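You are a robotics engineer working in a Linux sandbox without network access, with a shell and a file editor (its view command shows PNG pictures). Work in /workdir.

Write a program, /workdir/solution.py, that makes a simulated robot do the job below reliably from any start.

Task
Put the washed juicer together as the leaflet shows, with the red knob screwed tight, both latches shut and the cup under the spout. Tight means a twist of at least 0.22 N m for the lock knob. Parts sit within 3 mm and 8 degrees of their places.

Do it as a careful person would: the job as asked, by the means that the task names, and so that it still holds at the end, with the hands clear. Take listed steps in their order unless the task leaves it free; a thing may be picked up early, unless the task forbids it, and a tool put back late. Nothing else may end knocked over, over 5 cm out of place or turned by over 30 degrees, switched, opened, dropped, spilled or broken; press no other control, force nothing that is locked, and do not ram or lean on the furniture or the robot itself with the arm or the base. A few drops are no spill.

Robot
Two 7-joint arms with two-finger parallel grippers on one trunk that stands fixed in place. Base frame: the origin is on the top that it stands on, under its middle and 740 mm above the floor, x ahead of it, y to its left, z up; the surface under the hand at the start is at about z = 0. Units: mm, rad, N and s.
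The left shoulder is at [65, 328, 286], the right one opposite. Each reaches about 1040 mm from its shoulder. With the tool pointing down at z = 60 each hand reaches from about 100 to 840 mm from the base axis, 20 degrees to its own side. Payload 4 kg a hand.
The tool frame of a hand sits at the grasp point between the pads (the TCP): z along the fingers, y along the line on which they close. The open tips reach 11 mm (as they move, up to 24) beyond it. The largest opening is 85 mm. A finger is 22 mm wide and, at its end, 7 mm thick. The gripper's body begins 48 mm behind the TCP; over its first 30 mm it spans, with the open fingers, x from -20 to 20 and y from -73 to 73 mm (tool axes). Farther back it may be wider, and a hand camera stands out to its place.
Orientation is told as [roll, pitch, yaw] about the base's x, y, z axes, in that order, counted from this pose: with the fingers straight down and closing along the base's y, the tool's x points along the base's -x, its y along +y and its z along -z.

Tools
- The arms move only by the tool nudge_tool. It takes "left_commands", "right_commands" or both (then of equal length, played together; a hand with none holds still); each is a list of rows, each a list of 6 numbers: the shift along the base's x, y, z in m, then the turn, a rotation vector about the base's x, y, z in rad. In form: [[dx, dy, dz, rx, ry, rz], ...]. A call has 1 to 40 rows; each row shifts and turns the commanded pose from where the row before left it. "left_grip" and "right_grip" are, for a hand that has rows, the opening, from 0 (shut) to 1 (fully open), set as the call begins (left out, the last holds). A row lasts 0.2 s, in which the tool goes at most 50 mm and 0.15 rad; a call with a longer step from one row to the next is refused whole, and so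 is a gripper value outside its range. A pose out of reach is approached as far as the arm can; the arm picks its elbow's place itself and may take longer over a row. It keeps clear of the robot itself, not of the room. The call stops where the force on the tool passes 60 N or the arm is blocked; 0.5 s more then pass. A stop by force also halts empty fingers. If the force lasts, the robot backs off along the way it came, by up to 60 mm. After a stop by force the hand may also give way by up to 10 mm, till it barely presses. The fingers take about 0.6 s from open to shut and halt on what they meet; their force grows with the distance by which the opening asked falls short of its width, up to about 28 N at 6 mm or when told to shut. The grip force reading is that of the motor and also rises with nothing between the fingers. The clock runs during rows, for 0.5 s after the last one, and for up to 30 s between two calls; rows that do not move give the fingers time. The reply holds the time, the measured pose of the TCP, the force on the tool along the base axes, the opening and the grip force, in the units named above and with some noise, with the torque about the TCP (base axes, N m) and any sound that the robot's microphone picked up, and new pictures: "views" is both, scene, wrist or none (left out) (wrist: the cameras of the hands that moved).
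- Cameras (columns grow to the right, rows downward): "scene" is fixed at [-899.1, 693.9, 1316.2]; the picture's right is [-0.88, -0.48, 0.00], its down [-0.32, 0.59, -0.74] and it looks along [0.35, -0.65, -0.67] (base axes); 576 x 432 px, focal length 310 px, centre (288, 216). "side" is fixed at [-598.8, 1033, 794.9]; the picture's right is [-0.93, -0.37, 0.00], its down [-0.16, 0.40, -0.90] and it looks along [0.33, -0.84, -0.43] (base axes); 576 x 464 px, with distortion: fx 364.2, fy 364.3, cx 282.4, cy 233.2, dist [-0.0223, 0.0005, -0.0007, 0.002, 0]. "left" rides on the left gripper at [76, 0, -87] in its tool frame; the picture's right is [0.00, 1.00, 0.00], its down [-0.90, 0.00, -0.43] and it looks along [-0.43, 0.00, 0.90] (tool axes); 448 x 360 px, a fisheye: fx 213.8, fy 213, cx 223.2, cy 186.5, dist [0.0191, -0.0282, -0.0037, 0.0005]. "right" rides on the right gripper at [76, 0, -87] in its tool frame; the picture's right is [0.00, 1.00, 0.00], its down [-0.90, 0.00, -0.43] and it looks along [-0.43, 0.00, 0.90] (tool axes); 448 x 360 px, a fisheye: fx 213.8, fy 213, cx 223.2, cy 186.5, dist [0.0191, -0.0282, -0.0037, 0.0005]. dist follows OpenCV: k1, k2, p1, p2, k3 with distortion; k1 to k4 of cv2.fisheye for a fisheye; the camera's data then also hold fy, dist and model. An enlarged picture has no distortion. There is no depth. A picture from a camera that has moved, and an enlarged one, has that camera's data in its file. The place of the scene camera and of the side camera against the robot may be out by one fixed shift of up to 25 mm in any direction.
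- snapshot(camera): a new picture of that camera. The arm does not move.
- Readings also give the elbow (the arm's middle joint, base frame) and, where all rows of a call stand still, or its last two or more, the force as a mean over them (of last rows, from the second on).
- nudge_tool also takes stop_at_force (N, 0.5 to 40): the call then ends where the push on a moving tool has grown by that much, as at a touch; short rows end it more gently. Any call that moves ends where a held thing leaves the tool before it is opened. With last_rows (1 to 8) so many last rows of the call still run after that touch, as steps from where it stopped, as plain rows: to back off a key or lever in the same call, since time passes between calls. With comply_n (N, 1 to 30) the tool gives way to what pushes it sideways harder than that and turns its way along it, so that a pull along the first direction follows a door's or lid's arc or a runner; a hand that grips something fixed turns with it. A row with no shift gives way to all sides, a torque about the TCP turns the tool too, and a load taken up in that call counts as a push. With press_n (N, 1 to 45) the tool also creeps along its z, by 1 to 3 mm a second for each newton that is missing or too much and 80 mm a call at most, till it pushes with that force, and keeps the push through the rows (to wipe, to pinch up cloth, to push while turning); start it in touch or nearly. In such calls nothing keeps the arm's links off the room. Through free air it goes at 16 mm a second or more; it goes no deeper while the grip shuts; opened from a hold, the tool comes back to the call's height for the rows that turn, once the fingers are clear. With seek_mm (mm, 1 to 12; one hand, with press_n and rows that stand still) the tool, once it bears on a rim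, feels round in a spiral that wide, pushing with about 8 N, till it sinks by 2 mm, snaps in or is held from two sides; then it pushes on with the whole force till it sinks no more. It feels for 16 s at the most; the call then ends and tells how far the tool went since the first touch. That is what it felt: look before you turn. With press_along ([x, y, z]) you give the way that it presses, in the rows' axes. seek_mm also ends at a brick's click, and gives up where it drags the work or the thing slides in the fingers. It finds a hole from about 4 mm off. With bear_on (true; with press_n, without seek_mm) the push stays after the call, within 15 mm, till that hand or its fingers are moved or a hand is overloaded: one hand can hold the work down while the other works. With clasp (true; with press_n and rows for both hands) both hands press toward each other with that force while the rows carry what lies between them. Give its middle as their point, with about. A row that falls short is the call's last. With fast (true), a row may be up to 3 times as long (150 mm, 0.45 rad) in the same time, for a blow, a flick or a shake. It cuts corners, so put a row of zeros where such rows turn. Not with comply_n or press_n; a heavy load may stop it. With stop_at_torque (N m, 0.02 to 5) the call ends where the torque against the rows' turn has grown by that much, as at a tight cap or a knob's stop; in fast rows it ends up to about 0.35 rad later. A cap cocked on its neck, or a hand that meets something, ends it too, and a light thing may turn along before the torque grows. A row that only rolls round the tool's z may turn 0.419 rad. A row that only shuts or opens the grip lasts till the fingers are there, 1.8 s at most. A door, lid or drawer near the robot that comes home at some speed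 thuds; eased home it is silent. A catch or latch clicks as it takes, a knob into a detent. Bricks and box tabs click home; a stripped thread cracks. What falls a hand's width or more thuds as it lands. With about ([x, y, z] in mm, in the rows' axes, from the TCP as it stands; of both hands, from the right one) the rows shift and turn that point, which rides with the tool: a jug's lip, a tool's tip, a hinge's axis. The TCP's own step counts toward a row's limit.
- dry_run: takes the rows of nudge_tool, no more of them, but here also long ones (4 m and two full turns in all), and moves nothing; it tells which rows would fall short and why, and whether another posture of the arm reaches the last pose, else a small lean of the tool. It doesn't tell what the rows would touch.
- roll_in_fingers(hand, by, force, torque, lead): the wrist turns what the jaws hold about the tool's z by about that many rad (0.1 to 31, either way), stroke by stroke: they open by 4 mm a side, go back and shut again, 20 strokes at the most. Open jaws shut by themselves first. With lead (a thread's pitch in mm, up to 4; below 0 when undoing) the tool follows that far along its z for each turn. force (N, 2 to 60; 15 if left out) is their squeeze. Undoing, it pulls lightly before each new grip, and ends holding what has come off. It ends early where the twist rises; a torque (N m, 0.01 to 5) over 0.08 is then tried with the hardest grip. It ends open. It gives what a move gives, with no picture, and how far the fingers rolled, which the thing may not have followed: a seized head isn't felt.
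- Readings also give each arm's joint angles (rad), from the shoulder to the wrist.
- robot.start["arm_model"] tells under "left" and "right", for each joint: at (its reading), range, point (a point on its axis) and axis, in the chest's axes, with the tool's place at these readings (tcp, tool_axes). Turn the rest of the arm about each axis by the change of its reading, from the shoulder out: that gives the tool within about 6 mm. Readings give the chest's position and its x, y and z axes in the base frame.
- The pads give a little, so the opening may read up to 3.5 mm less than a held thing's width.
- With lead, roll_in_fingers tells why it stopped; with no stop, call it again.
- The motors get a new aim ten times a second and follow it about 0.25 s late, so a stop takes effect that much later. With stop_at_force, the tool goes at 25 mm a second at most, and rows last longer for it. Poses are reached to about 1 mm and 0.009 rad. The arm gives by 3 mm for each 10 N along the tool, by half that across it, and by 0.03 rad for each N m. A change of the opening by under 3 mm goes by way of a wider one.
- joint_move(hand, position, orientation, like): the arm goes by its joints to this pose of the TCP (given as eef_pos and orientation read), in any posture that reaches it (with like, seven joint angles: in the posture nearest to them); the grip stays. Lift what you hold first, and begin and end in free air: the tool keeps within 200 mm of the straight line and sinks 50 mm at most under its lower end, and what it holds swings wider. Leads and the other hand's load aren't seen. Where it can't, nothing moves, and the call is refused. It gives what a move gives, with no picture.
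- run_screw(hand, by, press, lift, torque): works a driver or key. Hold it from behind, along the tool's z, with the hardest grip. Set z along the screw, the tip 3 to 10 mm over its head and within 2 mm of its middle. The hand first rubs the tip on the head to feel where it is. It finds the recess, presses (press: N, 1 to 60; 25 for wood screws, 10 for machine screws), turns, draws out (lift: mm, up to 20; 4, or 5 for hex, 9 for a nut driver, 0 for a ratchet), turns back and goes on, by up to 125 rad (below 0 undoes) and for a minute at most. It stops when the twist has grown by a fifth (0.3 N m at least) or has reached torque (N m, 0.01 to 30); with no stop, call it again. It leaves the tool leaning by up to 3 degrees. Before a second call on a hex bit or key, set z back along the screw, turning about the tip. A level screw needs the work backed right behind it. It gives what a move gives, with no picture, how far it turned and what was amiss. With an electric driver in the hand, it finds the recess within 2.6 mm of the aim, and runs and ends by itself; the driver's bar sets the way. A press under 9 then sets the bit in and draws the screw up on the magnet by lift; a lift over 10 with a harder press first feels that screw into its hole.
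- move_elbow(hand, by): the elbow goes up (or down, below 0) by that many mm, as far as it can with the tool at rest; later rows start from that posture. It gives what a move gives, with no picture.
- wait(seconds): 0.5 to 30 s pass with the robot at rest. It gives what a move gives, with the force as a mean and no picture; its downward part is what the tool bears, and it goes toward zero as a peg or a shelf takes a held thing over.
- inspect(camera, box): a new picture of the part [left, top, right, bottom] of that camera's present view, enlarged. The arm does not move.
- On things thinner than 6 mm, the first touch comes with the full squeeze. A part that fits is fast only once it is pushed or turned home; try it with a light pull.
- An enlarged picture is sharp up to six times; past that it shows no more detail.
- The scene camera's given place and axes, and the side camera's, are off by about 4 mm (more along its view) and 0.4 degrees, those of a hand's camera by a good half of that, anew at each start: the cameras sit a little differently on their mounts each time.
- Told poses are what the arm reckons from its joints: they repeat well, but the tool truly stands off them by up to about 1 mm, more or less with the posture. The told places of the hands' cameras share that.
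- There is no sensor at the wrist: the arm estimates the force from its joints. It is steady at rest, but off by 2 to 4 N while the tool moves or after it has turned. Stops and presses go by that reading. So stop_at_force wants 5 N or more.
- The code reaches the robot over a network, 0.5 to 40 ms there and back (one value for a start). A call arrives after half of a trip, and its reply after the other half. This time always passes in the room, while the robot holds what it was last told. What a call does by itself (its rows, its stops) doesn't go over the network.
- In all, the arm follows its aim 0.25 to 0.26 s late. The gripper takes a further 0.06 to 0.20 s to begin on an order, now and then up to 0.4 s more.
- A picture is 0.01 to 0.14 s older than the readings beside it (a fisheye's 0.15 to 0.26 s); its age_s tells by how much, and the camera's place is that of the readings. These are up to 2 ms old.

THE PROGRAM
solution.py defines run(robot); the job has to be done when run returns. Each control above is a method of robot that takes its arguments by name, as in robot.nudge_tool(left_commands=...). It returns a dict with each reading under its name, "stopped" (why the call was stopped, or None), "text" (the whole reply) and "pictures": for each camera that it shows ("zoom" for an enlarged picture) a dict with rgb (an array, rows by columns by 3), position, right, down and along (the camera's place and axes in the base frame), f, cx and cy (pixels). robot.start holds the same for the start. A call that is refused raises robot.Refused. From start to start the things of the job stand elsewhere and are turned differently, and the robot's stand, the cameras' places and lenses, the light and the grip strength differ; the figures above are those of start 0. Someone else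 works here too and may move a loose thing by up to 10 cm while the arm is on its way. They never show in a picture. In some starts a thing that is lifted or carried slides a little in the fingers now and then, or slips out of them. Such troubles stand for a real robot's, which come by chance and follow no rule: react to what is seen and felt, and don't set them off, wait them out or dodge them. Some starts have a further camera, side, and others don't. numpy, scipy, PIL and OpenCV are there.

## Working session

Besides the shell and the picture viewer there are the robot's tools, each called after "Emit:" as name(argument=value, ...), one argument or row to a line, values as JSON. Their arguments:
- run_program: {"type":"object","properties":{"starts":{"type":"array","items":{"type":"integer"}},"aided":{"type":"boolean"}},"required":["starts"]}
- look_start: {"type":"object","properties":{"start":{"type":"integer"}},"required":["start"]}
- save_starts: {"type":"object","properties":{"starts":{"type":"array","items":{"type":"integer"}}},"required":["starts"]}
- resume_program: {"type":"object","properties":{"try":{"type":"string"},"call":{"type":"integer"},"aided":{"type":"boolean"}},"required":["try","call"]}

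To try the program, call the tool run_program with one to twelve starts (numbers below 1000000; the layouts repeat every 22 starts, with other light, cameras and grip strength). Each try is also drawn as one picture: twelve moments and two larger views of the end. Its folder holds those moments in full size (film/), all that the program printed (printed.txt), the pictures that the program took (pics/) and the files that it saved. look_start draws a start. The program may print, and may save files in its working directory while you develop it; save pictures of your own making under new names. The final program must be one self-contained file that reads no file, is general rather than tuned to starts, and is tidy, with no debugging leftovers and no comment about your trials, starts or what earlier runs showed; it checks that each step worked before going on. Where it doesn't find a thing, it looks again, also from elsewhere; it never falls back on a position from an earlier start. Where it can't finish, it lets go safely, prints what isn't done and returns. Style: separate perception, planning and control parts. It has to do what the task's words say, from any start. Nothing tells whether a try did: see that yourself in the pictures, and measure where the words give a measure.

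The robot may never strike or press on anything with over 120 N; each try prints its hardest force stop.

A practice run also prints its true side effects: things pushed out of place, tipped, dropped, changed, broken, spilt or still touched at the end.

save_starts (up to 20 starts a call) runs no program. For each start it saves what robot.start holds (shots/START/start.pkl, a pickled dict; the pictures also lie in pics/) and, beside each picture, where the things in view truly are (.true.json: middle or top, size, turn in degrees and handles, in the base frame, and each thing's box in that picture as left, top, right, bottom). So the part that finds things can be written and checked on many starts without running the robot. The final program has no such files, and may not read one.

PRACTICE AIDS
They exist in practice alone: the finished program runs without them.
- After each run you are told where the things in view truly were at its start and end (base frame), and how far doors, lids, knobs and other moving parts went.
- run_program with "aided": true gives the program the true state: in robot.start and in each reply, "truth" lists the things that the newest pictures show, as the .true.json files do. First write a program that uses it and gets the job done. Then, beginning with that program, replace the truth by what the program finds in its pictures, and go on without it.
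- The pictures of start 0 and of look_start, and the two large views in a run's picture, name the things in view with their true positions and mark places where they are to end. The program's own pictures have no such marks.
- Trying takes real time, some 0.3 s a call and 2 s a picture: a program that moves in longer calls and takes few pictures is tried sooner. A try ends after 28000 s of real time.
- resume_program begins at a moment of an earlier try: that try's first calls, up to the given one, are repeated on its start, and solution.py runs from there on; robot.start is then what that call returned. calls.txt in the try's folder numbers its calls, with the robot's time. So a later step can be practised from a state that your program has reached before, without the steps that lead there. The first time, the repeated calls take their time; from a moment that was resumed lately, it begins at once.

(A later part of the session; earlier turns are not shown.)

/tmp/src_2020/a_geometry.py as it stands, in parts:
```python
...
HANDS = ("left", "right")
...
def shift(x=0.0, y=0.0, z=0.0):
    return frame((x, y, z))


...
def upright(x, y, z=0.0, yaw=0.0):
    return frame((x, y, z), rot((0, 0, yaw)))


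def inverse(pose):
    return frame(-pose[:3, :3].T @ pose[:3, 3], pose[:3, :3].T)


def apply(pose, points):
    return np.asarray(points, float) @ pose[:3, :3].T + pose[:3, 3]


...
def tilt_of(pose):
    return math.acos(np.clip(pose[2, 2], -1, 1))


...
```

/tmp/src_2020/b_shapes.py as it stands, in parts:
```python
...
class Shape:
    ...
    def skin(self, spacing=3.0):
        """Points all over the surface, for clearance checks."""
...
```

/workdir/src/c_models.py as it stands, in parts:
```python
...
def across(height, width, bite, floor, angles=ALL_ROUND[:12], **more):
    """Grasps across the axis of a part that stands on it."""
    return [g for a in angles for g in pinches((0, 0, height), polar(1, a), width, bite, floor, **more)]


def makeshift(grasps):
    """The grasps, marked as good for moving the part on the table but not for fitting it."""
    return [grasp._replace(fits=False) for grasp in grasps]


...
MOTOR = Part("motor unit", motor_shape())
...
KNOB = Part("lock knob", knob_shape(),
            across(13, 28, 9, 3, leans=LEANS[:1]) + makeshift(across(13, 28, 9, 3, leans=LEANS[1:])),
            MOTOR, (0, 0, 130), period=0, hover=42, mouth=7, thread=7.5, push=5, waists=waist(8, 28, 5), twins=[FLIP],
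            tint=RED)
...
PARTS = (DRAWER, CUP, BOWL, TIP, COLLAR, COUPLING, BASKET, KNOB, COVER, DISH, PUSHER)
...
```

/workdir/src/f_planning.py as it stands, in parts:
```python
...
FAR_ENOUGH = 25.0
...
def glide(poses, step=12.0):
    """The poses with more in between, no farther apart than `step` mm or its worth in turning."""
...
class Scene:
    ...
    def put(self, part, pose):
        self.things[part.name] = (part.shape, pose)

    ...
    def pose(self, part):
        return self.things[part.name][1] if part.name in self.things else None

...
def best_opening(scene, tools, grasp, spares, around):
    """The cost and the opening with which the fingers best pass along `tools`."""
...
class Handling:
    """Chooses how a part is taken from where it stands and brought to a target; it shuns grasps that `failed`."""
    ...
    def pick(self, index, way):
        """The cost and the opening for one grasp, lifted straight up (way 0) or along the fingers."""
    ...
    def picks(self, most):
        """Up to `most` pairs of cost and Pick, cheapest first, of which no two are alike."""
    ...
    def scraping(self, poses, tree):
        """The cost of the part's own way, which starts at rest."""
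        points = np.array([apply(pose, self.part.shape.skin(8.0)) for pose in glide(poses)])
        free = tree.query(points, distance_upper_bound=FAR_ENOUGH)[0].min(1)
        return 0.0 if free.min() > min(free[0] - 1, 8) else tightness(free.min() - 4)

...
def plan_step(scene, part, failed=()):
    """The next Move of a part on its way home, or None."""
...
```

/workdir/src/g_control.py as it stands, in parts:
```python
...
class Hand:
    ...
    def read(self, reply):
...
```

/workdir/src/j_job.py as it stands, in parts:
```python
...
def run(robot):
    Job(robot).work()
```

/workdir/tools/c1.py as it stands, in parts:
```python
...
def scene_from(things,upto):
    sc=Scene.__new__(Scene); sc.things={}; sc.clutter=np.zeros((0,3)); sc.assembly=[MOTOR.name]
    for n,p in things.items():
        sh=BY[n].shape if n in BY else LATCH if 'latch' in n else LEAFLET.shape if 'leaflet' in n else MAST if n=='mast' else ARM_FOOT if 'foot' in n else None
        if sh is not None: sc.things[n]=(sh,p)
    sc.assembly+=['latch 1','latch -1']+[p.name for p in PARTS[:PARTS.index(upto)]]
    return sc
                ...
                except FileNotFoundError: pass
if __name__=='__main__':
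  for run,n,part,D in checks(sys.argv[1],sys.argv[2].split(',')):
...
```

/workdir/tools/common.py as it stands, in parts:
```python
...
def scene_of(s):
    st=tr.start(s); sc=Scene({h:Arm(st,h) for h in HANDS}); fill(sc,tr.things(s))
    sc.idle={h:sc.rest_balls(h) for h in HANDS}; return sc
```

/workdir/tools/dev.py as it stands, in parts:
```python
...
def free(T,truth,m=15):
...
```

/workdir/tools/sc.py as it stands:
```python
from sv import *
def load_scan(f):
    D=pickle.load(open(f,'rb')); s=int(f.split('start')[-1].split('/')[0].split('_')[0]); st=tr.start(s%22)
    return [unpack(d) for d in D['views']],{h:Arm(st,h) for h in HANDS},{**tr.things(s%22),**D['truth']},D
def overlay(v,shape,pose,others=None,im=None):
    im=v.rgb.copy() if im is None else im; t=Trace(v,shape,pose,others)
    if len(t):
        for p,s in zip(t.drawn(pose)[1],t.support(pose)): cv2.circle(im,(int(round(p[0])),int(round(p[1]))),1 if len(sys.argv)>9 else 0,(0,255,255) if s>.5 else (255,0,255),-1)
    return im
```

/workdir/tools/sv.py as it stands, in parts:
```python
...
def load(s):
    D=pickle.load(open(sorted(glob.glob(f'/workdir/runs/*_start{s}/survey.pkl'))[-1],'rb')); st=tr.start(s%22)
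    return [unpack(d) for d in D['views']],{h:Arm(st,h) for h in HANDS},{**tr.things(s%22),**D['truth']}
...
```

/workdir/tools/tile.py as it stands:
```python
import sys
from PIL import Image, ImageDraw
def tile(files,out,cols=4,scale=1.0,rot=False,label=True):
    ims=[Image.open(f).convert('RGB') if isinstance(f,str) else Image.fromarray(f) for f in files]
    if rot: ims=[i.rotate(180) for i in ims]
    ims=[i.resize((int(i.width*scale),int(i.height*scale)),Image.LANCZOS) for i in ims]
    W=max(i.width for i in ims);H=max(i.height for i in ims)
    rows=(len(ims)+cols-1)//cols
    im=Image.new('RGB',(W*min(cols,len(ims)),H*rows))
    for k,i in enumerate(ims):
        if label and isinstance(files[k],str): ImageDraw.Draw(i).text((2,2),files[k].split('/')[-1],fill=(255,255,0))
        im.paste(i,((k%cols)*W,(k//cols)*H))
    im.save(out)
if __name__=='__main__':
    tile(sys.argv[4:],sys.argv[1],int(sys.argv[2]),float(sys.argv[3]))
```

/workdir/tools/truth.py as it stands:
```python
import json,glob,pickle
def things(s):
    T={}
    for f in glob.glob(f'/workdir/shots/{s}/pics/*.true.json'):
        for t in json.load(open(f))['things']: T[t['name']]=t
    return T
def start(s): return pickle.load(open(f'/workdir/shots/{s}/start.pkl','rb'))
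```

```bash
cd /workdir/tools; cat p4.py | cut -c1-220; export OMP_NUM_THREADS=1 OPENBLAS_NUM_THREADS=1; python3 - <<'E'
from common import *
for p in PARTS:
    print(p.name,[ (round(math.degrees(tilt_of(r.pose))), np.round(r.pose[2,:3],1).tolist()) for r in p.rests])
E
```

```text
"""offline righting plans: python3 p4.py layouts"""
from common import *
import time
exec(open('p3.py').read().split('for s in eval')[0])
for s in eval(sys.argv[1]):
    rng=np.random.default_rng(s); out=[]; t0=time.time()
    for p in PARTS:
        if len(sys.argv)>2 and p not in eval(sys.argv[2]): continue
        for r in p.rests[1:]:
            sc=scene_of(s); spot=free_spots(sc,p,sc.pose(p)[:3,3])[0] if rng.random()<.5 else apply(sc.pose(p),p.middle)[:2]
            sc.put(p,upright(*spot,0,rng.uniform(0,6.28))@r.pose)
            m=plan_step(sc,p); tag=f"{p.name.split()[-1][:3]}{round(math.degrees(tilt_of(r.pose)))}"
            if m is None: out.append(tag+'--'+str(len(fallen_grasps(p,sc.pose(p))))); continue
            a,b=m.pick.hand,other_hand(m.pick.hand); g,k=m.pick.grasp,m.meeting.grasp
            t=shift(*m.pick.lift)@sc.pose(p)@g.tool; ta=m.meeting.pose@g.tool; tb=m.meeting.pose@k.tool; sc.take(p)
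            w0,qa=trip(sc,a,t,sc.reach(a,t)[1][0],ta,g.width,apply(inverse(g.tool),p.shape.skin(8.)))
            sc.idle[a]=sc.arms[a].balls(ta,sc.arms[a].forward(qa[None])[1][0]); sc.things['h']=(hand_shape(round(g.width))+p.shape.moved(inverse(g.tool)),ta)
            rb=sc.rest_pose(b); w1,qb=trip(sc,b,rb,sc.reach(b,rb)[1][0],tb@shift(z=-90),85,None,[tb])
            sc.idle[b]=sc.arms[b].balls(tb,sc.arms[b].forward(qb[None])[1][0]); sc.things['h']=(hand_shape(round(k.width))+p.shape.moved(inverse(k.tool)),tb)
            w2,_=trip(sc,a,ta@shift(z=-90),qa,sc.rest_pose(a),m.meeting.release); del sc.things['h']; sc.idle[a]=sc.rest_balls(a)
            w3,_=trip(sc,b,tb,qb,shift(z=70)@m.place.target@k.tool,k.width,apply(inverse(k.tool),p.shape.skin(8.)),[m.place.target@k.tool])
            out.append(f"{tag}{a[0]} {w0}/{w1}/{w2}/{w3}")
    print(s,'; '.join(out),'|',round(time.time()-t0),flush=True)
pulp drawer [(0, [0.0, 0.0, 1.0]), (90, [-1.0, 0.0, 0.0]), (180, [-0.0, 0.0, -1.0]), (90, [-0.0, -1.0, 0.0]), (90, [1.0, -0.0, 0.0]), (57, [0.0, 0.8, 0.5]), (138, [0.0, 0.7, -0.7])]
cup [(0, [0.0, 0.0, 1.0]), (85, [-1.0, 0.0, 0.1]), (180, [-0.0, 0.0, -1.0])]
bowl [(0, [0.0, 0.0, 1.0]), (180, [-0.0, 0.0, -1.0])]
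spout tip [(0, [0.0, 0.0, 1.0]), (90, [-1.0, 0.0, 0.0]), (180, [-0.0, 0.0, -1.0]), (90, [-0.0, -1.0, 0.0]), (90, [1.0, -0.0, 0.0]), (90, [0.0, 1.0, 0.0])]
seal collar [(0, [0.0, 0.0, 1.0]), (180, [-0.0, 0.0, -1.0])]
coupling [(0, [0.0, 0.0, 1.0]), (180, [-0.0, 0.0, -1.0])]
basket [(0, [0.0, 0.0, 1.0]), (180, [-0.0, 0.0, -1.0])]
lock knob [(0, [0.0, 0.0, 1.0]), (90, [-1.0, 0.0, 0.0]), (180, [-0.0, 0.0, -1.0])]
cover [(0, [0.0, 0.0, 1.0]), (130, [-0.8, 0.0, -0.6]), (180, [-0.0, 0.0, -1.0]), (130, [0.8, -0.0, -0.6]), (160, [0.0, 0.3, -0.9])]
feed dish [(0, [0.0, 0.0, 1.0]), (180, [-0.0, 0.0, -1.0])]
pusher [(0, [0.0, 0.0, 1.0]), (82, [-1.0, 0.0, 0.1]), (180, [-0.0, 0.0, -1.0])]
```

```bash
cd /workdir; for d in runs/02[123567]*; do [ -f $d/log.txt ] && awk -v d=$d '/\] plan /{pl=$0} /^      \./{b=a; a=$0} /slipped out/{print d, substr(pl,index(pl,"plan"),110); print "     ",substr(a,7,60), substr(a,index(a," p["),90), substr(a,index(a,"stopped"),90)}' $d/log.txt; done | cut -c1-260; for p in "pulp drawer" cup bowl "spout tip" "seal collar" coupling basket "lock knob" cover "feed dish" pusher; do echo -n "$p "; grep -h "\] plan $p" -A40 runs/02[3567]*/log.txt >/dev/null; awk -v p="$p" '/\] plan /{cur=index($0,"plan " p)} /\] shut /&&cur{n++} END{print n}' runs/02[3567]*/log.txt; done
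```

```text
runs/023_start72 plan pulp drawer right 26.500 [ 0.  0. 95.] [  2.38 -30.7   84.12] [-0.5   0.   -0.87] 2.500 [[-44.98   1.34 1
      . 61 t121.3 joint_move {'hand': 'right', 'position': [168.42  p[ 173.2 -411.6  190.1] F[ 1.2  2.6 -1.5] T[-0.08  0.24  0.17] w0.0/29.7 q[-1.18  0.12  0 stopped': 'stopped (right hand): the held thing left the tool; the commanded pose is now t
runs/023_start72 plan feed dish right 26.600 [ 0.  0. 95.] [56.41  0.   43.53] [-0.2   0.   -0.98] 2.600 [[ 0.    0.01 34.  ]] 
      . 432 t896.1 joint_move {'hand': 'right', 'position': [453.2  p[ 453.5 -329.5  273.5] F[-0.7 -0.8  0.2] T[ 0.17 -0.04  0.02] w0.0/33.0 q[-0.08  0.35 -0 stopped': 'stopped (right hand): the held thing left the tool; the commanded pose is now t
runs/023_start75 plan cover right 82.200 [ 0.  0. 95.] [ 0.    0.   64.45] [ 0.  0. -1.] 58.200 [[-0.05  0.01 42.  ]] 74.200 Tr
      . 306 t674.4 joint_move {'hand': 'right', 'position': [371.2  p[410.5 -54.9 259.4] F[1.3 1.1 1.3] T[-0.12  0.15  0.02] w0.0/21.4 q[ 0.64  0.36 -0.02  1 stopped': 'stopped (right hand): the held thing left the tool; the commanded pose is now t
runs/023_start75 plan pusher right 52 [ 0.  0. 95.] [-0.49  0.13 85.22] [-0.17  0.04 -0.98] 28 [[ 0.19  0.09 85.  ]] 44 True
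      . 418 t888.1 joint_move {'hand': 'right', 'position': [320.1  p[313.2 -14.5 316. ] F[-0.1 -0.8 -0.4] T[ 0.24 -0.1  -0.03] w0.0/16.9 q[ 0.74  0.23 -0.01 stopped': 'stopped (right hand): the held thing left the tool; the commanded pose is now t
runs/025_start101 plan feed dish left 26.600 [ 0.  0. 95.] [56.41  0.   43.53] [-0.2   0.   -0.98] 2.600 [[-0.03 -0.06 34.  ]] 1
      . 360 t780.9 nudge_tool {'left_commands': '7rows sum[-0.4, -  p[397.9 106.  137.1] F[ 0.7 -0.7 -2.6] T[ 0.19  0.12 -0.01] w0.0/32.0 q[ 0.48  0.55 -0.04       . 360 t780.9 nudge_tool {'left_commands': '7rows sum[-0.4, -0.67, 95.06, -0.0, -0.01
runs/025_start103 plan pulp drawer right 26.500 [ 0.  0. 95.] [ -2.38 -30.7   84.12] [ 0.5   0.   -0.87] 2.500 [[-69.47   8.63 1
      . 58 t113.0 nudge_tool {'right_commands': '7rows sum[0.25, -  p[ 138.9 -725.1  170. ] F[0.8 1.1 1.3] T[-0.02  0.13  0.11] w0.0/25.8 q[-0.97  0.47  0.05 stopped': 'stopped in row 7 (right hand): the held thing left the tool; the commanded pose
runs/025_start103 plan pulp drawer right 26.500 [ 0.  0. 95.] [ -2.38 -30.7   84.12] [ 0.5   0.   -0.87] 2.500 [[-44.66   5.49 1
      . 91 t199.0 joint_move {'hand': 'right', 'position': [245.43  p[ 233.4 -248.4  206.5] F[ 1.   1.7 -0.7] T[-0.32  0.29  0.  ] w0.0/29.1 q[ 0.57 -0.26  0 stopped': 'stopped (right hand): the held thing left the tool; the commanded pose is now t
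runs/025_start109 plan cup right 79.400 [ 0.  0. 95.] [ 0.    0.   80.06] [ 0.  0. -1.] 55.400 [[ -0.17  -0.19 110.  ]] 71.400 T
      . 91 t158.9 nudge_tool {'right_commands': '7rows sum[-0.19,   p[ 232.6 -889.9  130.1] F[ 0.   0.1 -1.1] T[ 0.04 -0.1  -0.29] w52.9/0.0 q[-1.27  0.8   0 stopped': 'stopped in row 5 (right hand): the held thing left the tool; the commanded pose
runs/026_start112 plan pulp drawer right 48 [ -0.86 -32.48  89.27] [  0.   -56.88  63.64] [ 0.    0.34 -0.94] 24 [array([ 0.,  0
      . 59 t121.1 nudge_tool {'right_commands': '7rows sum[-0.64,   p[ 162.9 -518.9  152.2] F[-0.7  0.7 -0.1] T[-0.08 -0.03 -0.22] w0.0/26.5 q[-1.23  0.28  0       . 59 t121.1 nudge_tool {'right_commands': '7rows sum[-0.64, -33.08, 88.95, -0.0, -0.
runs/027_start120 plan bowl right 27 [ 0.  0. 95.] [  0.   -57.3   29.41] [ 0.  0. -1.] 3 [[ 0.1  -0.06 65.  ]] 19 True
      . 148 t283.6 nudge_tool {'right_commands': '7rows sum[0.46,   p[ 390.3 -564.3  116.3] F[-0.8 -0.7  0. ] T[ 0.14 -0.25 -0.18] w0.0/26.5 q[-0.58  0.48  0 stopped': 'stopped in row 7 (right hand): the held thing left the tool; the commanded pose
runs/027_start121 plan coupling right 48.200 [ 0.  0. 95.] [ 1.46 -0.84 31.97] [-0.3   0.17 -0.94] 24.200 [[ 0.09 -0.01 45.  ]] 
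      . 267 t516.9 joint_move {'hand': 'right', 'position': [361.9  p[347.8  84.2 175. ] F[ 9.1 -3.8  0.1] T[ 0.4   1.12 -0.07] w0.0/32.9 q[ 0.77  0.64  0.01 stopped': 'stopped (right hand): the held thing left the tool; the commanded pose is now t
runs/027_start127 plan cup right 79.400 [ 0.  0. 95.] [ 0.99 -0.99 79.94] [-0.12  0.12 -0.98] 55.400 [[  0.18  -0.09 110.  ]] 71
      . 130 t246.6 joint_move {'hand': 'right', 'position': [392.7  p[ 354.6 -434.   220.4] F[ 0.6  0.6 -0.5] T[ 0.    0.08 -0.03] w52.4/0.1 q[-0.28  0.21 -0 stopped': 'stopped (right hand): the held thing left the tool; the commanded pose is now t
runs/027_start127 plan feed dish left 26.600 [ 0.  0. 95.] [48.85 28.2  43.53] [-0.17 -0.1  -0.98] 2.600 [[ 0.01  0.06 34.  ]] 1
      . 487 t963.2 joint_move {'hand': 'left', 'position': [423.49  p[428.5 -48.9 233.3] F[ 2.  -0.2  2. ] T[ 0.07  0.33 -0.38] w0.0/21.9 q[ 0.69  0.57 -0.   stopped': 'stopped (left hand): the held thing left the tool; the commanded pose is now th
runs/027_start130 plan pulp drawer right 26.500 [ 0.  0. 95.] [  0.   -30.7   82.39] [ 0.  0. -1.] 2.500 [[ -5.18  69.81 100.  ]
      . 60 t119.8 nudge_tool {'right_commands': '7rows sum[-0.07,   p[ 255.7 -736.3  176.6] F[ 0.4  0.2 -1.3] T[ 0.04  0.01 -0.05] w0.0/31.8 q[-1.1   0.47  0       . 60 t119.8 nudge_tool {'right_commands': '7rows sum[-0.07, -0.51, 95.36, -0.0, -0.0
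pulp drawer 72
cup 55
bowl 47
spout tip 54
seal collar 42
coupling 43
basket 40
lock knob 62
cover 39
feed dish 41
pusher 39
```

```bash
cd /workdir; grep -v "^      \." runs/027_start121/log.txt | awk '/DROP lock/{p=1} p' | grep -v revisit | cut -c1-170 | head -40; grep -h "sight spout\|twins" runs/027_start120/log.txt | cut -c1-150 | head -20;  grep -h "sight spout\|twins" runs/027_start124/log.txt | cut -c1-150 | head
```

```text
[352 t650 c167] DROP lock knob from [ 244.97 -123.09  190.96] to [293.0, -147.0, 11.0] tilt 180 age 0
[352 t650 c167] MISHAP the lock knob was dropped
[367 t675 c170] found lock knob #72 at[ 292.82 -148.29    0.  ] s0.80 n178 err[-0.18 -1.29  0.  ] yaw0.0 tilt0.0/180 age0 0.000
[367 t675 c179] found lock knob - 1.571
[367 t675 c179] found lock knob #72 at[ 293.   -148.37   22.  ] s0.81 n204 err[ 0.   -1.37  0.  ] yaw0.0 tilt180.0/180 age0 3.142
[367 t675 c195] MISHAP there is no way to handle the lock knob
[378 t712 c198] found lock knob #72 at[ 293.35 -148.93    0.  ] s0.72 n116 err[ 0.35 -1.93  0.  ] yaw0.0 tilt0.0/180 age0 0.000
[378 t712 c203] found lock knob - 1.571
[378 t712 c204] found lock knob #72 at[ 293.22 -148.97   22.  ] s0.85 n134 err[ 0.22 -1.97  0.  ] yaw0.0 tilt180.0/180 age0 3.142
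[378 t712 c209] plan lock knob left 37 [-61.4   16.45  70.6 ] [12.22  3.28 -6.06] [-0.65 -0.17  0.74] 28 [array([ 0.,  0., 70.])] 44 False
[385 t742 c210] twins [331, 353]
[385 t742 c210] sight lock knob #74 at[ 295.06 -147.5     0.47] s0.88 n379 err[ 2.03 -0.49  0.47] yaw0.0 tilt0.2/180 age0
[385 t742 c225] MISHAP there is no way to handle the lock knob
[399 t780 c233] found lock knob - 0.000
[399 t780 c241] found lock knob - 1.571
[399 t780 c242] found lock knob #74 at[ 292.96 -148.47   22.  ] s0.80 n252 err[-0.04 -1.47  0.  ] yaw0.0 tilt180.0/180 age0 3.142
[399 t780 c248] plan lock knob left 37 [-61.4   16.45  70.6 ] [12.22  3.28 -6.06] [-0.65 -0.17  0.74] 28 [array([ 0.,  0., 70.])] 44 False
[406 t819 c248] twins [332, 346]
[406 t819 c248] sight lock knob #76 at[ 295.39 -147.5     0.3 ] s0.87 n378 err[ 2.37 -0.5   0.3 ] yaw0.0 tilt0.1/180 age0
[406 t819 c263] MISHAP there is no way to handle the lock knob
[420 t858 c273] found lock knob - 0.000
[420 t858 c283] found lock knob - 1.571
[420 t858 c283] found lock knob #76 at[ 292.98 -148.67   22.  ] s0.82 n253 err[-0.02 -1.67  0.  ] yaw0.0 tilt180.0/180 age0 3.142
[420 t858 c290] plan lock knob left 37 [-61.4   16.45  70.6 ] [12.22  3.28 -6.06] [-0.65 -0.17  0.74] 28 [array([ 0.,  0., 70.])] 44 False
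[427 t901 c291] twins [338, 360]
[427 t901 c291] sight lock knob #78 at[ 295.42 -147.56    0.04] s0.89 n374 err[ 2.39 -0.55  0.04] yaw0.0 tilt0.1/180 age0
[427 t901 c306] MISHAP there is no way to handle the lock knob
[441 t940 c316] found lock knob - 0.000
[441 t940 c324] found lock knob - 1.571
[441 t940 c325] found lock knob #78 at[ 293.08 -148.86   22.  ] s0.80 n259 err[ 0.08 -1.86  0.  ] yaw0.0 tilt180.0/180 age0 3.142
[441 t940 c331] plan lock knob left 37 [-61.4   16.45  70.6 ] [12.22  3.28 -6.06] [-0.65 -0.17  0.74] 28 [array([ 0.,  0., 70.])] 44 False
[448 t981 c332] twins [335, 347]
[448 t981 c332] sight lock knob #80 at[ 295.31 -147.38    0.3 ] s0.87 n378 err[ 2.29 -0.37  0.3 ] yaw0.0 tilt0.2/180 age0
[448 t981 c347] MISHAP there is no way to handle the lock knob
[462 t1020 c357] found lock knob - 0.000
[462 t1020 c365] found lock knob - 1.571
[462 t1020 c366] found lock knob #80 at[ 293.01 -148.62   22.  ] s0.82 n256 err[ 0.01 -1.62  0.  ] yaw0.0 tilt180.0/180 age0 3.142
[462 t1020 c372] plan lock knob left 37 [-61.4   16.45  70.6 ] [12.22  3.28 -6.06] [-0.65 -0.17  0.74] 28 [array([ 0.,  0., 70.])] 44 False
[469 t1060 c372] twins [331, 349]
[469 t1060 c372] sight lock knob #82 at[ 295.18 -147.41    0.39] s0.88 n377 err[ 2.15 -0.4   0.39] yaw0.0 tilt0.1/180 age0
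[196 t371 c98] twins [299, 179]
[196 t371 c98] sight spout tip #34 at[ 160.07 -378.      0.05] s0.88 n320 err[-0.98 -0.01 -0.45] yaw-0.3 tilt0.2/0 age0
[198 t373 c99] twins [361, 194]
[198 t373 c99] sight spout tip #36 at[ 160.37 -378.     -0.03] s0.77 n414 err[-0.72 -0.07 -0.53] yaw-0.4 tilt0.5/0 age0
[223 t443 c133] twins [44, 48, 145, 116, 90, 121, 211, 148]
[223 t443 c133] sight spout tip #44 at[ 171.75 -391.28   13.62] s0.87 n280 err[ 0.49 -0.09  0.5 ] yaw0.4 tilt90.5/90 age0
[230 t466 c138] twins [135, 111, 93, 116, 108, 139, 126, 110]
[230 t466 c138] sight spout tip #52 at[ 178.47 -400.86    0.08] s0.33 n317 err[-0.53  0.14 -0.42] yaw0.1 tilt0.0/90 age0
[249 t530 c218] twins [135, 53, 151, 134, 122, 127, 222, 151]
[249 t530 c218] sight spout tip #60 at[ 171.49 -391.33   13.83] s0.89 n285 err[ 0.24 -0.14  0.69] yaw0.4 tilt90.6/90 age0
[256 t553 c223] twins [115, 91, 88, 92, 124, 152, 113, 127]
[256 t553 c223] sight spout tip #68 at[ 178.44 -400.86    0.08] s0.34 n313 err[-0.55  0.14 -0.42] yaw0.1 tilt0.0/90 age0
[275 t616 c280] twins [44, 50, 137, 223, 163, 153, 117, 131]
[275 t616 c280] sight spout tip #76 at[ 171.56 -391.44   13.57] s0.90 n280 err[ 0.29 -0.26  0.44] yaw0.4 tilt90.6/90 age0
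[282 t636 c285] twins [206, 207, 153, 206, 182, 182, 206, 157]
[282 t636 c285] sight spout tip #84 at[ 170.91 -390.62   13.21] s0.98 n207 err[-0.37  0.54  0.28] yaw-179.8 tilt89.7/90 age0
[285 t652 c291] twins [102, 129, 140, 124, 113, 87, 104, 109]
[285 t652 c291] sight spout tip #92 at[ 178.6  -400.92    0.12] s0.33 n317 err[-0.39  0.09 -0.38] yaw0.1 tilt0.1/90 age0
[304 t716 c373] twins [137, 134, 158, 126, 136, 130, 218, 160]
[304 t716 c373] sight spout tip #100 at[ 171.54 -391.22   13.75] s0.89 n277 err[ 0.27 -0.04  0.61] yaw0.4 tilt90.7/90 age0
[131 t236 c80] twins [266, 154]
[131 t236 c80] sight spout tip #24 at[249.13  71.17   0.4 ] s0.95 n253 err[ 1.13  0.15 -0.1 ] yaw0.3 tilt0.1/0 age0
[133 t238 c81] twins [341, 176]
[133 t238 c81] sight spout tip #26 at[248.56  71.1   -0.29] s0.95 n327 err[ 0.55  0.09 -0.79] yaw0.2 tilt0.1/0 age0
[242 t513 c494] twins [-32, -57, -38, -18, -34, -39, -49, -64]
[242 t513 c494] sight spout tip #36 at[319.18 391.28  12.39] s0.45 n197 err[ 45.68 307.31  -4.49] yaw-118.0 tilt89.5/90 age0
[245 t516 c496] twins [16, -4, -21, 2, -26, 18, 27, -4]
[245 t516 c496] sight spout tip #44 at[294.14 374.85  12.38] s0.28 n202 err[ 45.64 290.78  -4.86] yaw-118.4 tilt91.1/90 age0
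[261 t568 c554] twins [13, 45, -10, 50, 19, -19, 20, -37]
[261 t568 c554] sight spout tip #52 at[382.78 384.9   14.52] s0.62 n195 err[134.28 300.95  -2.62] yaw61.8 tilt90.7/90 age0
```

```bash
cd /workdir; cat tools/fits.py | cut -c1-200; python3 - <<'E'
import pickle,cv2,numpy as np,glob,re
def raw(run,n,k=0):
    D=pickle.load(open(f'/workdir/runs/{run}/fits/{n:03d}.pkl','rb')); im=cv2.imdecode(D['views'][k]['png'],1)[...,::-1]; return cv2.resize(im,(330,330))
ims=[raw('027_start121',74),raw('027_start120',52),raw('027_start120',34),raw('027_start124',24)]
for r in ('026_start105','026_start110','026_start113','025_start89'):
    n=int(re.findall(r'sight lock knob #(\d+)',open(f'/workdir/runs/{r}/log.txt').read())[0]); ims.append(raw(r,n))
cv2.imwrite('view/a.png',np.vstack([np.hstack(ims[:4]),np.hstack(ims[4:])]))
E
```

```text
import sys,glob; sys.path.insert(0,'/workdir/tools')
from tile import tile
# fits.py cols scale RUN:n,n RUN:n ...
F=[]
for a in sys.argv[3:]:
    r,ns=a.split(':'); d=glob.glob(f'/workdir/runs/{r}')[0]
    for n in ns.split(','):
        k=''.join(c for c in n if c.isdigit()); F+=sorted(glob.glob(f'{d}/fits/{int(k):03d}{n[len(k):] or "?"}.png'))
tile(F,'/workdir/view/a.png',int(sys.argv[1]),float(sys.argv[2]))
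```

View /workdir/view/a.png

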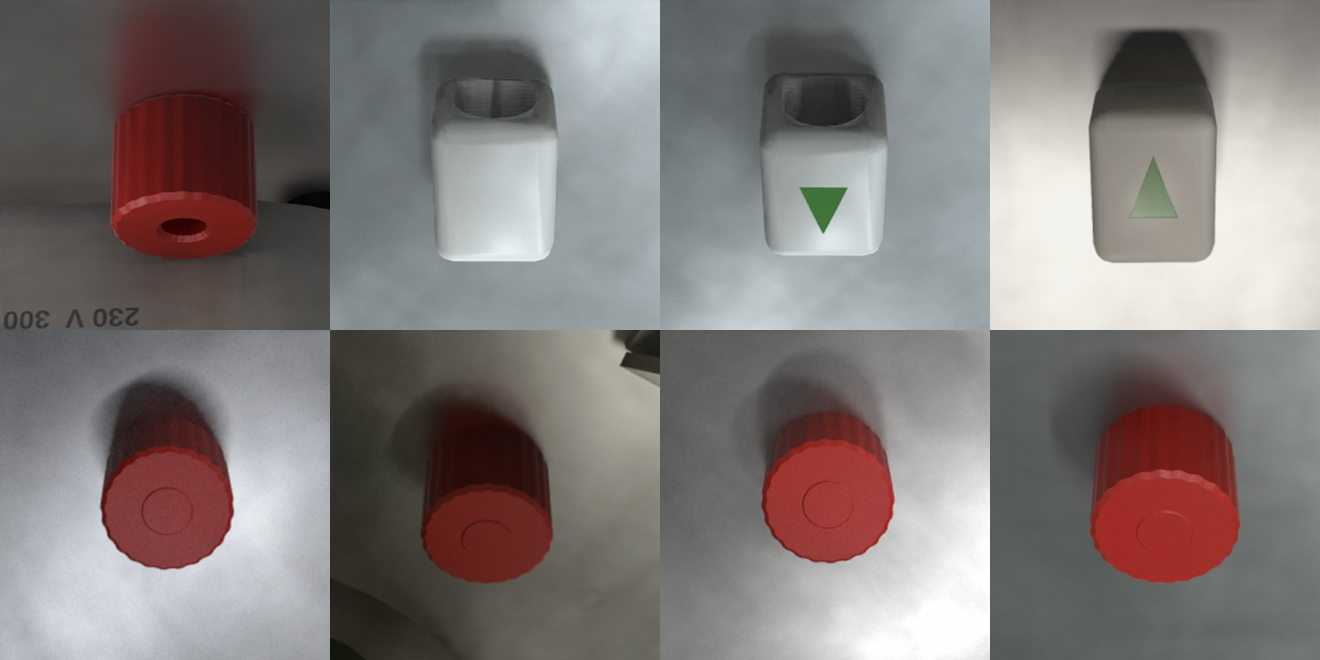

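```bash
cd /workdir/tools; cat > p6.py <<'E'
from c1 import *
import time
def full_scene(run,n,upto):
    D=pickle.load(open(f'/workdir/runs/{run}/fits/{n:03d}.pkl','rb')); s=int(run.split('start')[-1]); sc=scene_of(s%22); old=scene_from(D['things'],upto); sc.things=old.things; sc.assembly=old.assembly; return sc,D
if __name__=='__main__':
  sc,D=full_scene('027_start121',74,KNOB); p=upright(295.1,-147.5); sc.put(KNOB,p); print(apply(inverse(sc.pose(MOTOR)),p[:3,3]))
  base=KNOB.grasps
  for tag,g in (('base',[]),('shallow',across(18,28,5,3)),('lean55',across(13,28,9,3,leans=np.radians([55,-55]))),('both',across(16,28,6,3,leans=np.radians([42,-42,55,-55])))):
    KNOB.grasps=base+makeshift(g); t0=time.time(); H=Handling(sc,KNOB,p); P=H.picks(3); m=plan_step(sc,KNOB)
    print(tag,[(round(c,1),k.hand,k.opening,k.grasp.tool[:3,2].round(2)) for c,k in P],m and (m.pick.hand,m.home,m.pick.grasp.tool[:3,2].round(2)),round(time.time()-t0))
E
export OMP_NUM_THREADS=1 OPENBLAS_NUM_THREADS=1; timeout 500 python3 p6.py | cut -c1-320
```

```text
[-85.22   2.7   -0.3 ]
base [] None 22
shallow [] None 38
lean55 [] None 22
both [] None 26
```

```bash
cd /workdir/tools; cat > /tmp/p7.py <<'E'
import sys; sys.path.insert(0,'/workdir/tools')
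from p6 import *
sc,D=full_scene('027_start121',74,KNOB)
KNOB.grasps=KNOB.grasps+makeshift(across(18,28,5,3))
for p in (upright(295.1,-147.5),upright(293,-147.5)):
    sc.put(KNOB,p); H=Handling(sc,KNOB,p)
    for i,g in enumerate(H.grasps):
      for way in (0,1):
        offsets = np.array([shift(*share * H.lifts[i, way]) for share in (0, 0.1, 0.22, 0.4, 0.65, 1)])
        tools = offsets @ p @ g.tool
        c,o=best_opening(sc,tools,g,(24,16,9,5),H.around)
        if np.isfinite(c):
            points = np.array([apply(pose, KNOB.shape.skin(8.0)) for pose in glide(offsets@p)]); free = H.tree.query(points, distance_upper_bound=FAR_ENOUGH)[0].min(1)
            print(i,way,g.tool[:3,2].round(2),round(c,1),o,[H.pick_cost[h][i,way].round(1) for h in HANDS],H.scraping(offsets@p,H.tree),free[:4].round(1))
    print()
E
export OMP_NUM_THREADS=1 OPENBLAS_NUM_THREADS=1; timeout 500 python3 /tmp/p7.py | cut -c1-200 | head -40
```

```text
314 1 [ 0.65 -0.17 -0.74] 2.7 33 [np.float64(inf), np.float64(inf)] 0.0 [ 5.5 11.2 18.8 24.3]
323 1 [ 0.65 -0.17 -0.74] 2.7 33 [np.float64(inf), np.float64(inf)] 0.0 [ 5.5 11.2 18.8 24.3]
```

```bash
cd /workdir; sed -n 58,157p src/b_shapes.py; ls runs/024_*/under.pkl; grep -v "^      \." runs/027_start125/log.txt | awk '/DROP cover/{p=1} p' | grep -v revisit | cut -c1-170 | head -9; cat tools/x5.py | cut -c1-200
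```

```text
class Shape:
    """Triangles, and the outward edges between them, each with the normals of its two faces."""

    def __init__(self, triangles, opaque, edges, normals, sharp):
        self.triangles, self.opaque = triangles, opaque
        self.edges, self.normals, self.sharp = edges, normals, sharp
        self._skins = {}

    @classmethod
    def loft(cls, rings, hollow=False, clear=False, smooth=False):
        """Skin over rings that go up the outside; a hollow shape goes on down the inside."""
        rings = np.array(list(rings) + ([rings[0]] if hollow else []), float)
        a, d = rings[:-1], rings[1:]
        b, c = np.roll(a, -1, 1), np.roll(d, -1, 1)
        faces = [np.stack([a, b, c], 2).reshape(-1, 3, 3), np.stack([a, c, d], 2).reshape(-1, 3, 3)]
        if not hollow:
            faces += [cap(rings[0])[:, ::-1], cap(rings[-1])]
        faces = np.concatenate(faces)
        normal = unit(np.cross(faces[:, 1] - faces[:, 0], faces[:, 2] - faces[:, 0]))
        seen, edges, normals = {}, [], []
        for index, face in enumerate(faces):
            for k in range(3):
                p, q = face[k], face[(k + 1) % 3]
                other = seen.get((q.tobytes(), p.tobytes()))
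                if other is None:
                    seen[p.tobytes(), q.tobytes()] = index
                elif np.cross(normal[index], normal[other]) @ unit(q - p) > 0.02:
                    edges.append((p, q))
                    normals.append((normal[index], normal[other]))
        normals = np.array(normals)
        sharp = ((normals[:, 0] * normals[:, 1]).sum(1) < 0.88) & (not smooth)
        return cls(faces, np.full(len(faces), not clear), np.array(edges), normals, np.where(sharp, 1 + clear, 0))

    @classmethod
    def lathe(cls, profile, length=0.0, **kind):
        return cls.loft([ring(stadium(r, length), z) for r, z in profile], **kind)

    @classmethod
    def prism(cls, outline, low, high, **kind):
        return cls.loft([ring(outline, low), ring(outline, high)], **kind)

    @classmethod
    def box(cls, x, y, z, **kind):
        return cls.prism([(x[0], y[0]), (x[1], y[0]), (x[1], y[1]), (x[0], y[1])], *z, **kind)

    @classmethod
    def pebble(cls, centre, size, radius):
        """Box with all its edges rounded."""
        half, rings = np.array(size) / 2, []
        for angle in np.r_[np.linspace(-1.4, 0, 4), np.linspace(1e-9, 1.4, 4)]:
            inset = radius * (1 - math.cos(angle))
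            z = (half[2] - radius) * (1 if angle > 0 else -1) + radius * math.sin(angle)
            rings.append(ring(rounded(half[0] - inset, half[1] - inset, radius - inset), z) + centre)
        return cls.loft(rings, smooth=True)

    def __add__(self, other):
        names = ("triangles", "opaque", "edges", "normals", "sharp")
        return Shape(*(np.concatenate([getattr(self, n), getattr(other, n)]) for n in names))

    def moved(self, pose):
        return Shape(apply(pose, self.triangles), self.opaque, apply(pose, self.edges),
                     self.normals @ pose[:3, :3].T, self.sharp)

    def showing(self, test):
        """The same solid with only those edges to look for whose middles (x, y, z) pass the test."""
        keep = test(*self.edges.mean(1).T)
        return Shape(self.triangles, self.opaque, self.edges[keep], self.normals[keep], self.sharp[keep])

    def plain(self):
        return self.showing(lambda x, y, z: np.zeros(len(x), bool))

    def centre_of_weight(self):
        sides = self.triangles[:, 1:] - self.triangles[:, :1]
        return np.average(self.triangles.mean(1), 0, np.linalg.norm(np.cross(sides[:, 0], sides[:, 1]), axis=1))

    def solid(self, pose):
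        """The triangles that hide what lies behind them."""
        return apply(pose, self.triangles[self.opaque])

    def outline(self, eye):
        """Indices of the edges that stand out when seen from `eye`: creases and silhouettes."""
        facing = np.einsum("efk,ek->ef", self.normals, eye - self.edges.mean(1)) > 0
        shown = (facing[:, 0] != facing[:, 1]) | ((self.sharp == 1) & facing.any(1)) | (self.sharp == 2)
        return np.flatnonzero(shown)

    def skin(self, spacing=3.0):
        """Points all over the surface, for clearance checks."""
        if spacing not in self._skins:
            clouds = []
            for face in self.triangles:
                lengths = np.linalg.norm(np.roll(face, -1, 0) - np.roll(face, -2, 0), axis=1)
                apex, left, right = np.roll(face, -lengths.argmin(), 0)
                base = np.linspace(left, right, int(lengths.min() / spacing * 1.5) + 2)
                clouds.append(np.linspace(base, apex, int(lengths.max() / spacing * 1.5) + 2).reshape(-1, 3))
            cloud = np.concatenate(clouds)
            cells = np.round(cloud / spacing).astype(np.int64) @ (1 << 40, 1 << 20, 1)
            self._skins[spacing] = cloud[np.unique(cells, return_index=True)[1]]
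        return self._skins[spacing]
runs/024_start0/under.pkl
runs/024_start1/under.pkl
runs/024_start2/under.pkl
runs/024_start7/under.pkl
[543 t1192 c371] DROP cover from [ 360.22 -130.25  175.9 ] to [340.0, 51.0, 33.0] tilt 160 age 0
[543 t1192 c371] MISHAP the cover was dropped
[554 t1203 c376] found cover - 0.000
[554 t1203 c378] found cover - 2.269
[554 t1203 c381] found cover - 3.142
[554 t1203 c382] found cover #111 at[698.68 -24.33  71.93] s0.54 n438 err[ 328.13 -115.4    13.22] yaw-43.9 tilt130.0/160 age0 2.269
[554 t1203 c384] found cover #111 at[356.99  32.6   84.24] s0.66 n517 err[ 0.3  -1.29 -0.03] yaw0.3 tilt160.0/160 age0 2.793
[554 t1203 c384] MISHAP there is no way to handle the cover
[565 t1226 c390] found feed dish #111 at[243.91 -78.79   0.  ] s0.68 n207 err[ 0.91 -0.79  0.  ] yaw0.0 tilt0.0/0 age0 0.000
def undersides(job):
    sc,lo,arms=job.scene,job.lookout,job.arms
    job.get_ready(); out=[]
    for n in HANDS: job.ready(n)
    parts={0:[KNOB,COLLAR,CUP],1:[COUPLING,TIP,DRAWER],2:[BASKET,DISH],3:[COVER,BOWL]}[start_number()%4]
    for part in parts:
        try:
            picks=[p for c,p in Handling(sc,part,sc.pose(part)).picks(10)]; pick=sorted(picks,key=lambda p:not p.grasp.fits)[0]
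            if not job.take(part,pick): note('skip',part); continue
            giver=arms.busy; looker=arms.hands[other_hand(giver.name)]
            for el in (0.15,0.9,1.5):
                best=None
                for az in (0,math.pi):
                    side=rot(UP*az)@unit(pick.grasp.tool[:3,0]*(1,1,0)); d=-UP*math.cos(el)+side*math.sin(el)
                    for roll in np.arange(4)*math.pi/2:
                        cam=tool_frame(part.middle+d*(150+1.3*part.radius),-d,np.cross(side,UP))@turn(z=roll)@turn(x=-0.25)
                        g=Grasp(cam@inverse(looker.camera),85,0,0); f=meeting_pose(sc,giver.name,pick.grasp,g)
                        if f is not None and (best is None or f[0]<best[0]): best=(*f,g)
                if best is None: note('noview',part,el); continue
                arms.travel(giver,giver.holding_at(best[1])); lo.sight_load(giver); pose=giver.tool@giver.load.pose
                arms.hold_still(giver)
                try:
                    arms.travel(looker,pose@best[2].tool,85); looker.nudge([STILL]*2)
                    v=looker.look(apply(pose,part.box),5); v.blockers=np.concatenate([v.blockers,hand_shape(round(giver.width),8,.8).solid(giver.tool)])
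                    out.append((part.name,pack(v),pose)); pickle.dump(out,open('under.pkl','wb'))
                finally: arms.leave_alone(looker)
            job.free_hand()
        except Mishap as m:
            note('MISHAP',m)
            try: job.free_hand(); lo.survey(arms.busy.tool[:3,3])
            except (Mishap,Lost) as m: note('MISHAP',m)
def run(robot): dev_run(robot,undersides)
```

```bash
cd /workdir; ls; wc -l src/*; ls runs | tail -20; cat tools/build.py
```

```text
pics
runs
shots
solution.py
src
start0
tools
view
      0 src/__pycache__
    114 src/a_geometry.py
    157 src/b_shapes.py
    286 src/c_models.py
    224 src/d_vision.py
    275 src/e_search.py
    705 src/f_planning.py
    147 src/g_control.py
    107 src/h_arms.py
    276 src/i_looking.py
    365 src/j_job.py
   2656 total
026_start114
026_start115
026_start116
026_start117
026_start118
026_start119
027_start120
027_start121
027_start122
027_start123
027_start124
027_start125
027_start126
027_start127
027_start128
027_start129
027_start130
028_start105
029_start105
030_start105
"""python3 tools/build.py [hook file]  -> solution.py"""
import sys,glob,re
out=[]
for f in sorted(glob.glob('/workdir/src/[a-z]_*.py')):
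    s=re.sub(r'^from [a-z]_\w+ import \*\n','',open(f).read(),flags=re.M).strip('\n'); out.append(s)
s='\n\n\n'.join(out)+'\n'
if len(sys.argv)>1:
    s="import os\nos.environ['OMP_NUM_THREADS']=os.environ['OPENBLAS_NUM_THREADS']='1'\n"+s
    for h in sys.argv[1:]: s+='\n\n'+open(f'/workdir/tools/{h}.py').read()
else:
    s=re.sub(r'^def note\(.*\n    pass\n\n\n','',s,flags=re.M)
    s=re.sub(r'^ *note\(.*\n','',s,flags=re.M)
open('/workdir/solution.py','w').write(s); compile(s,'solution.py','exec'); print(len(s.splitlines()),'lines')wc: src/__pycache__: Is a directory
```

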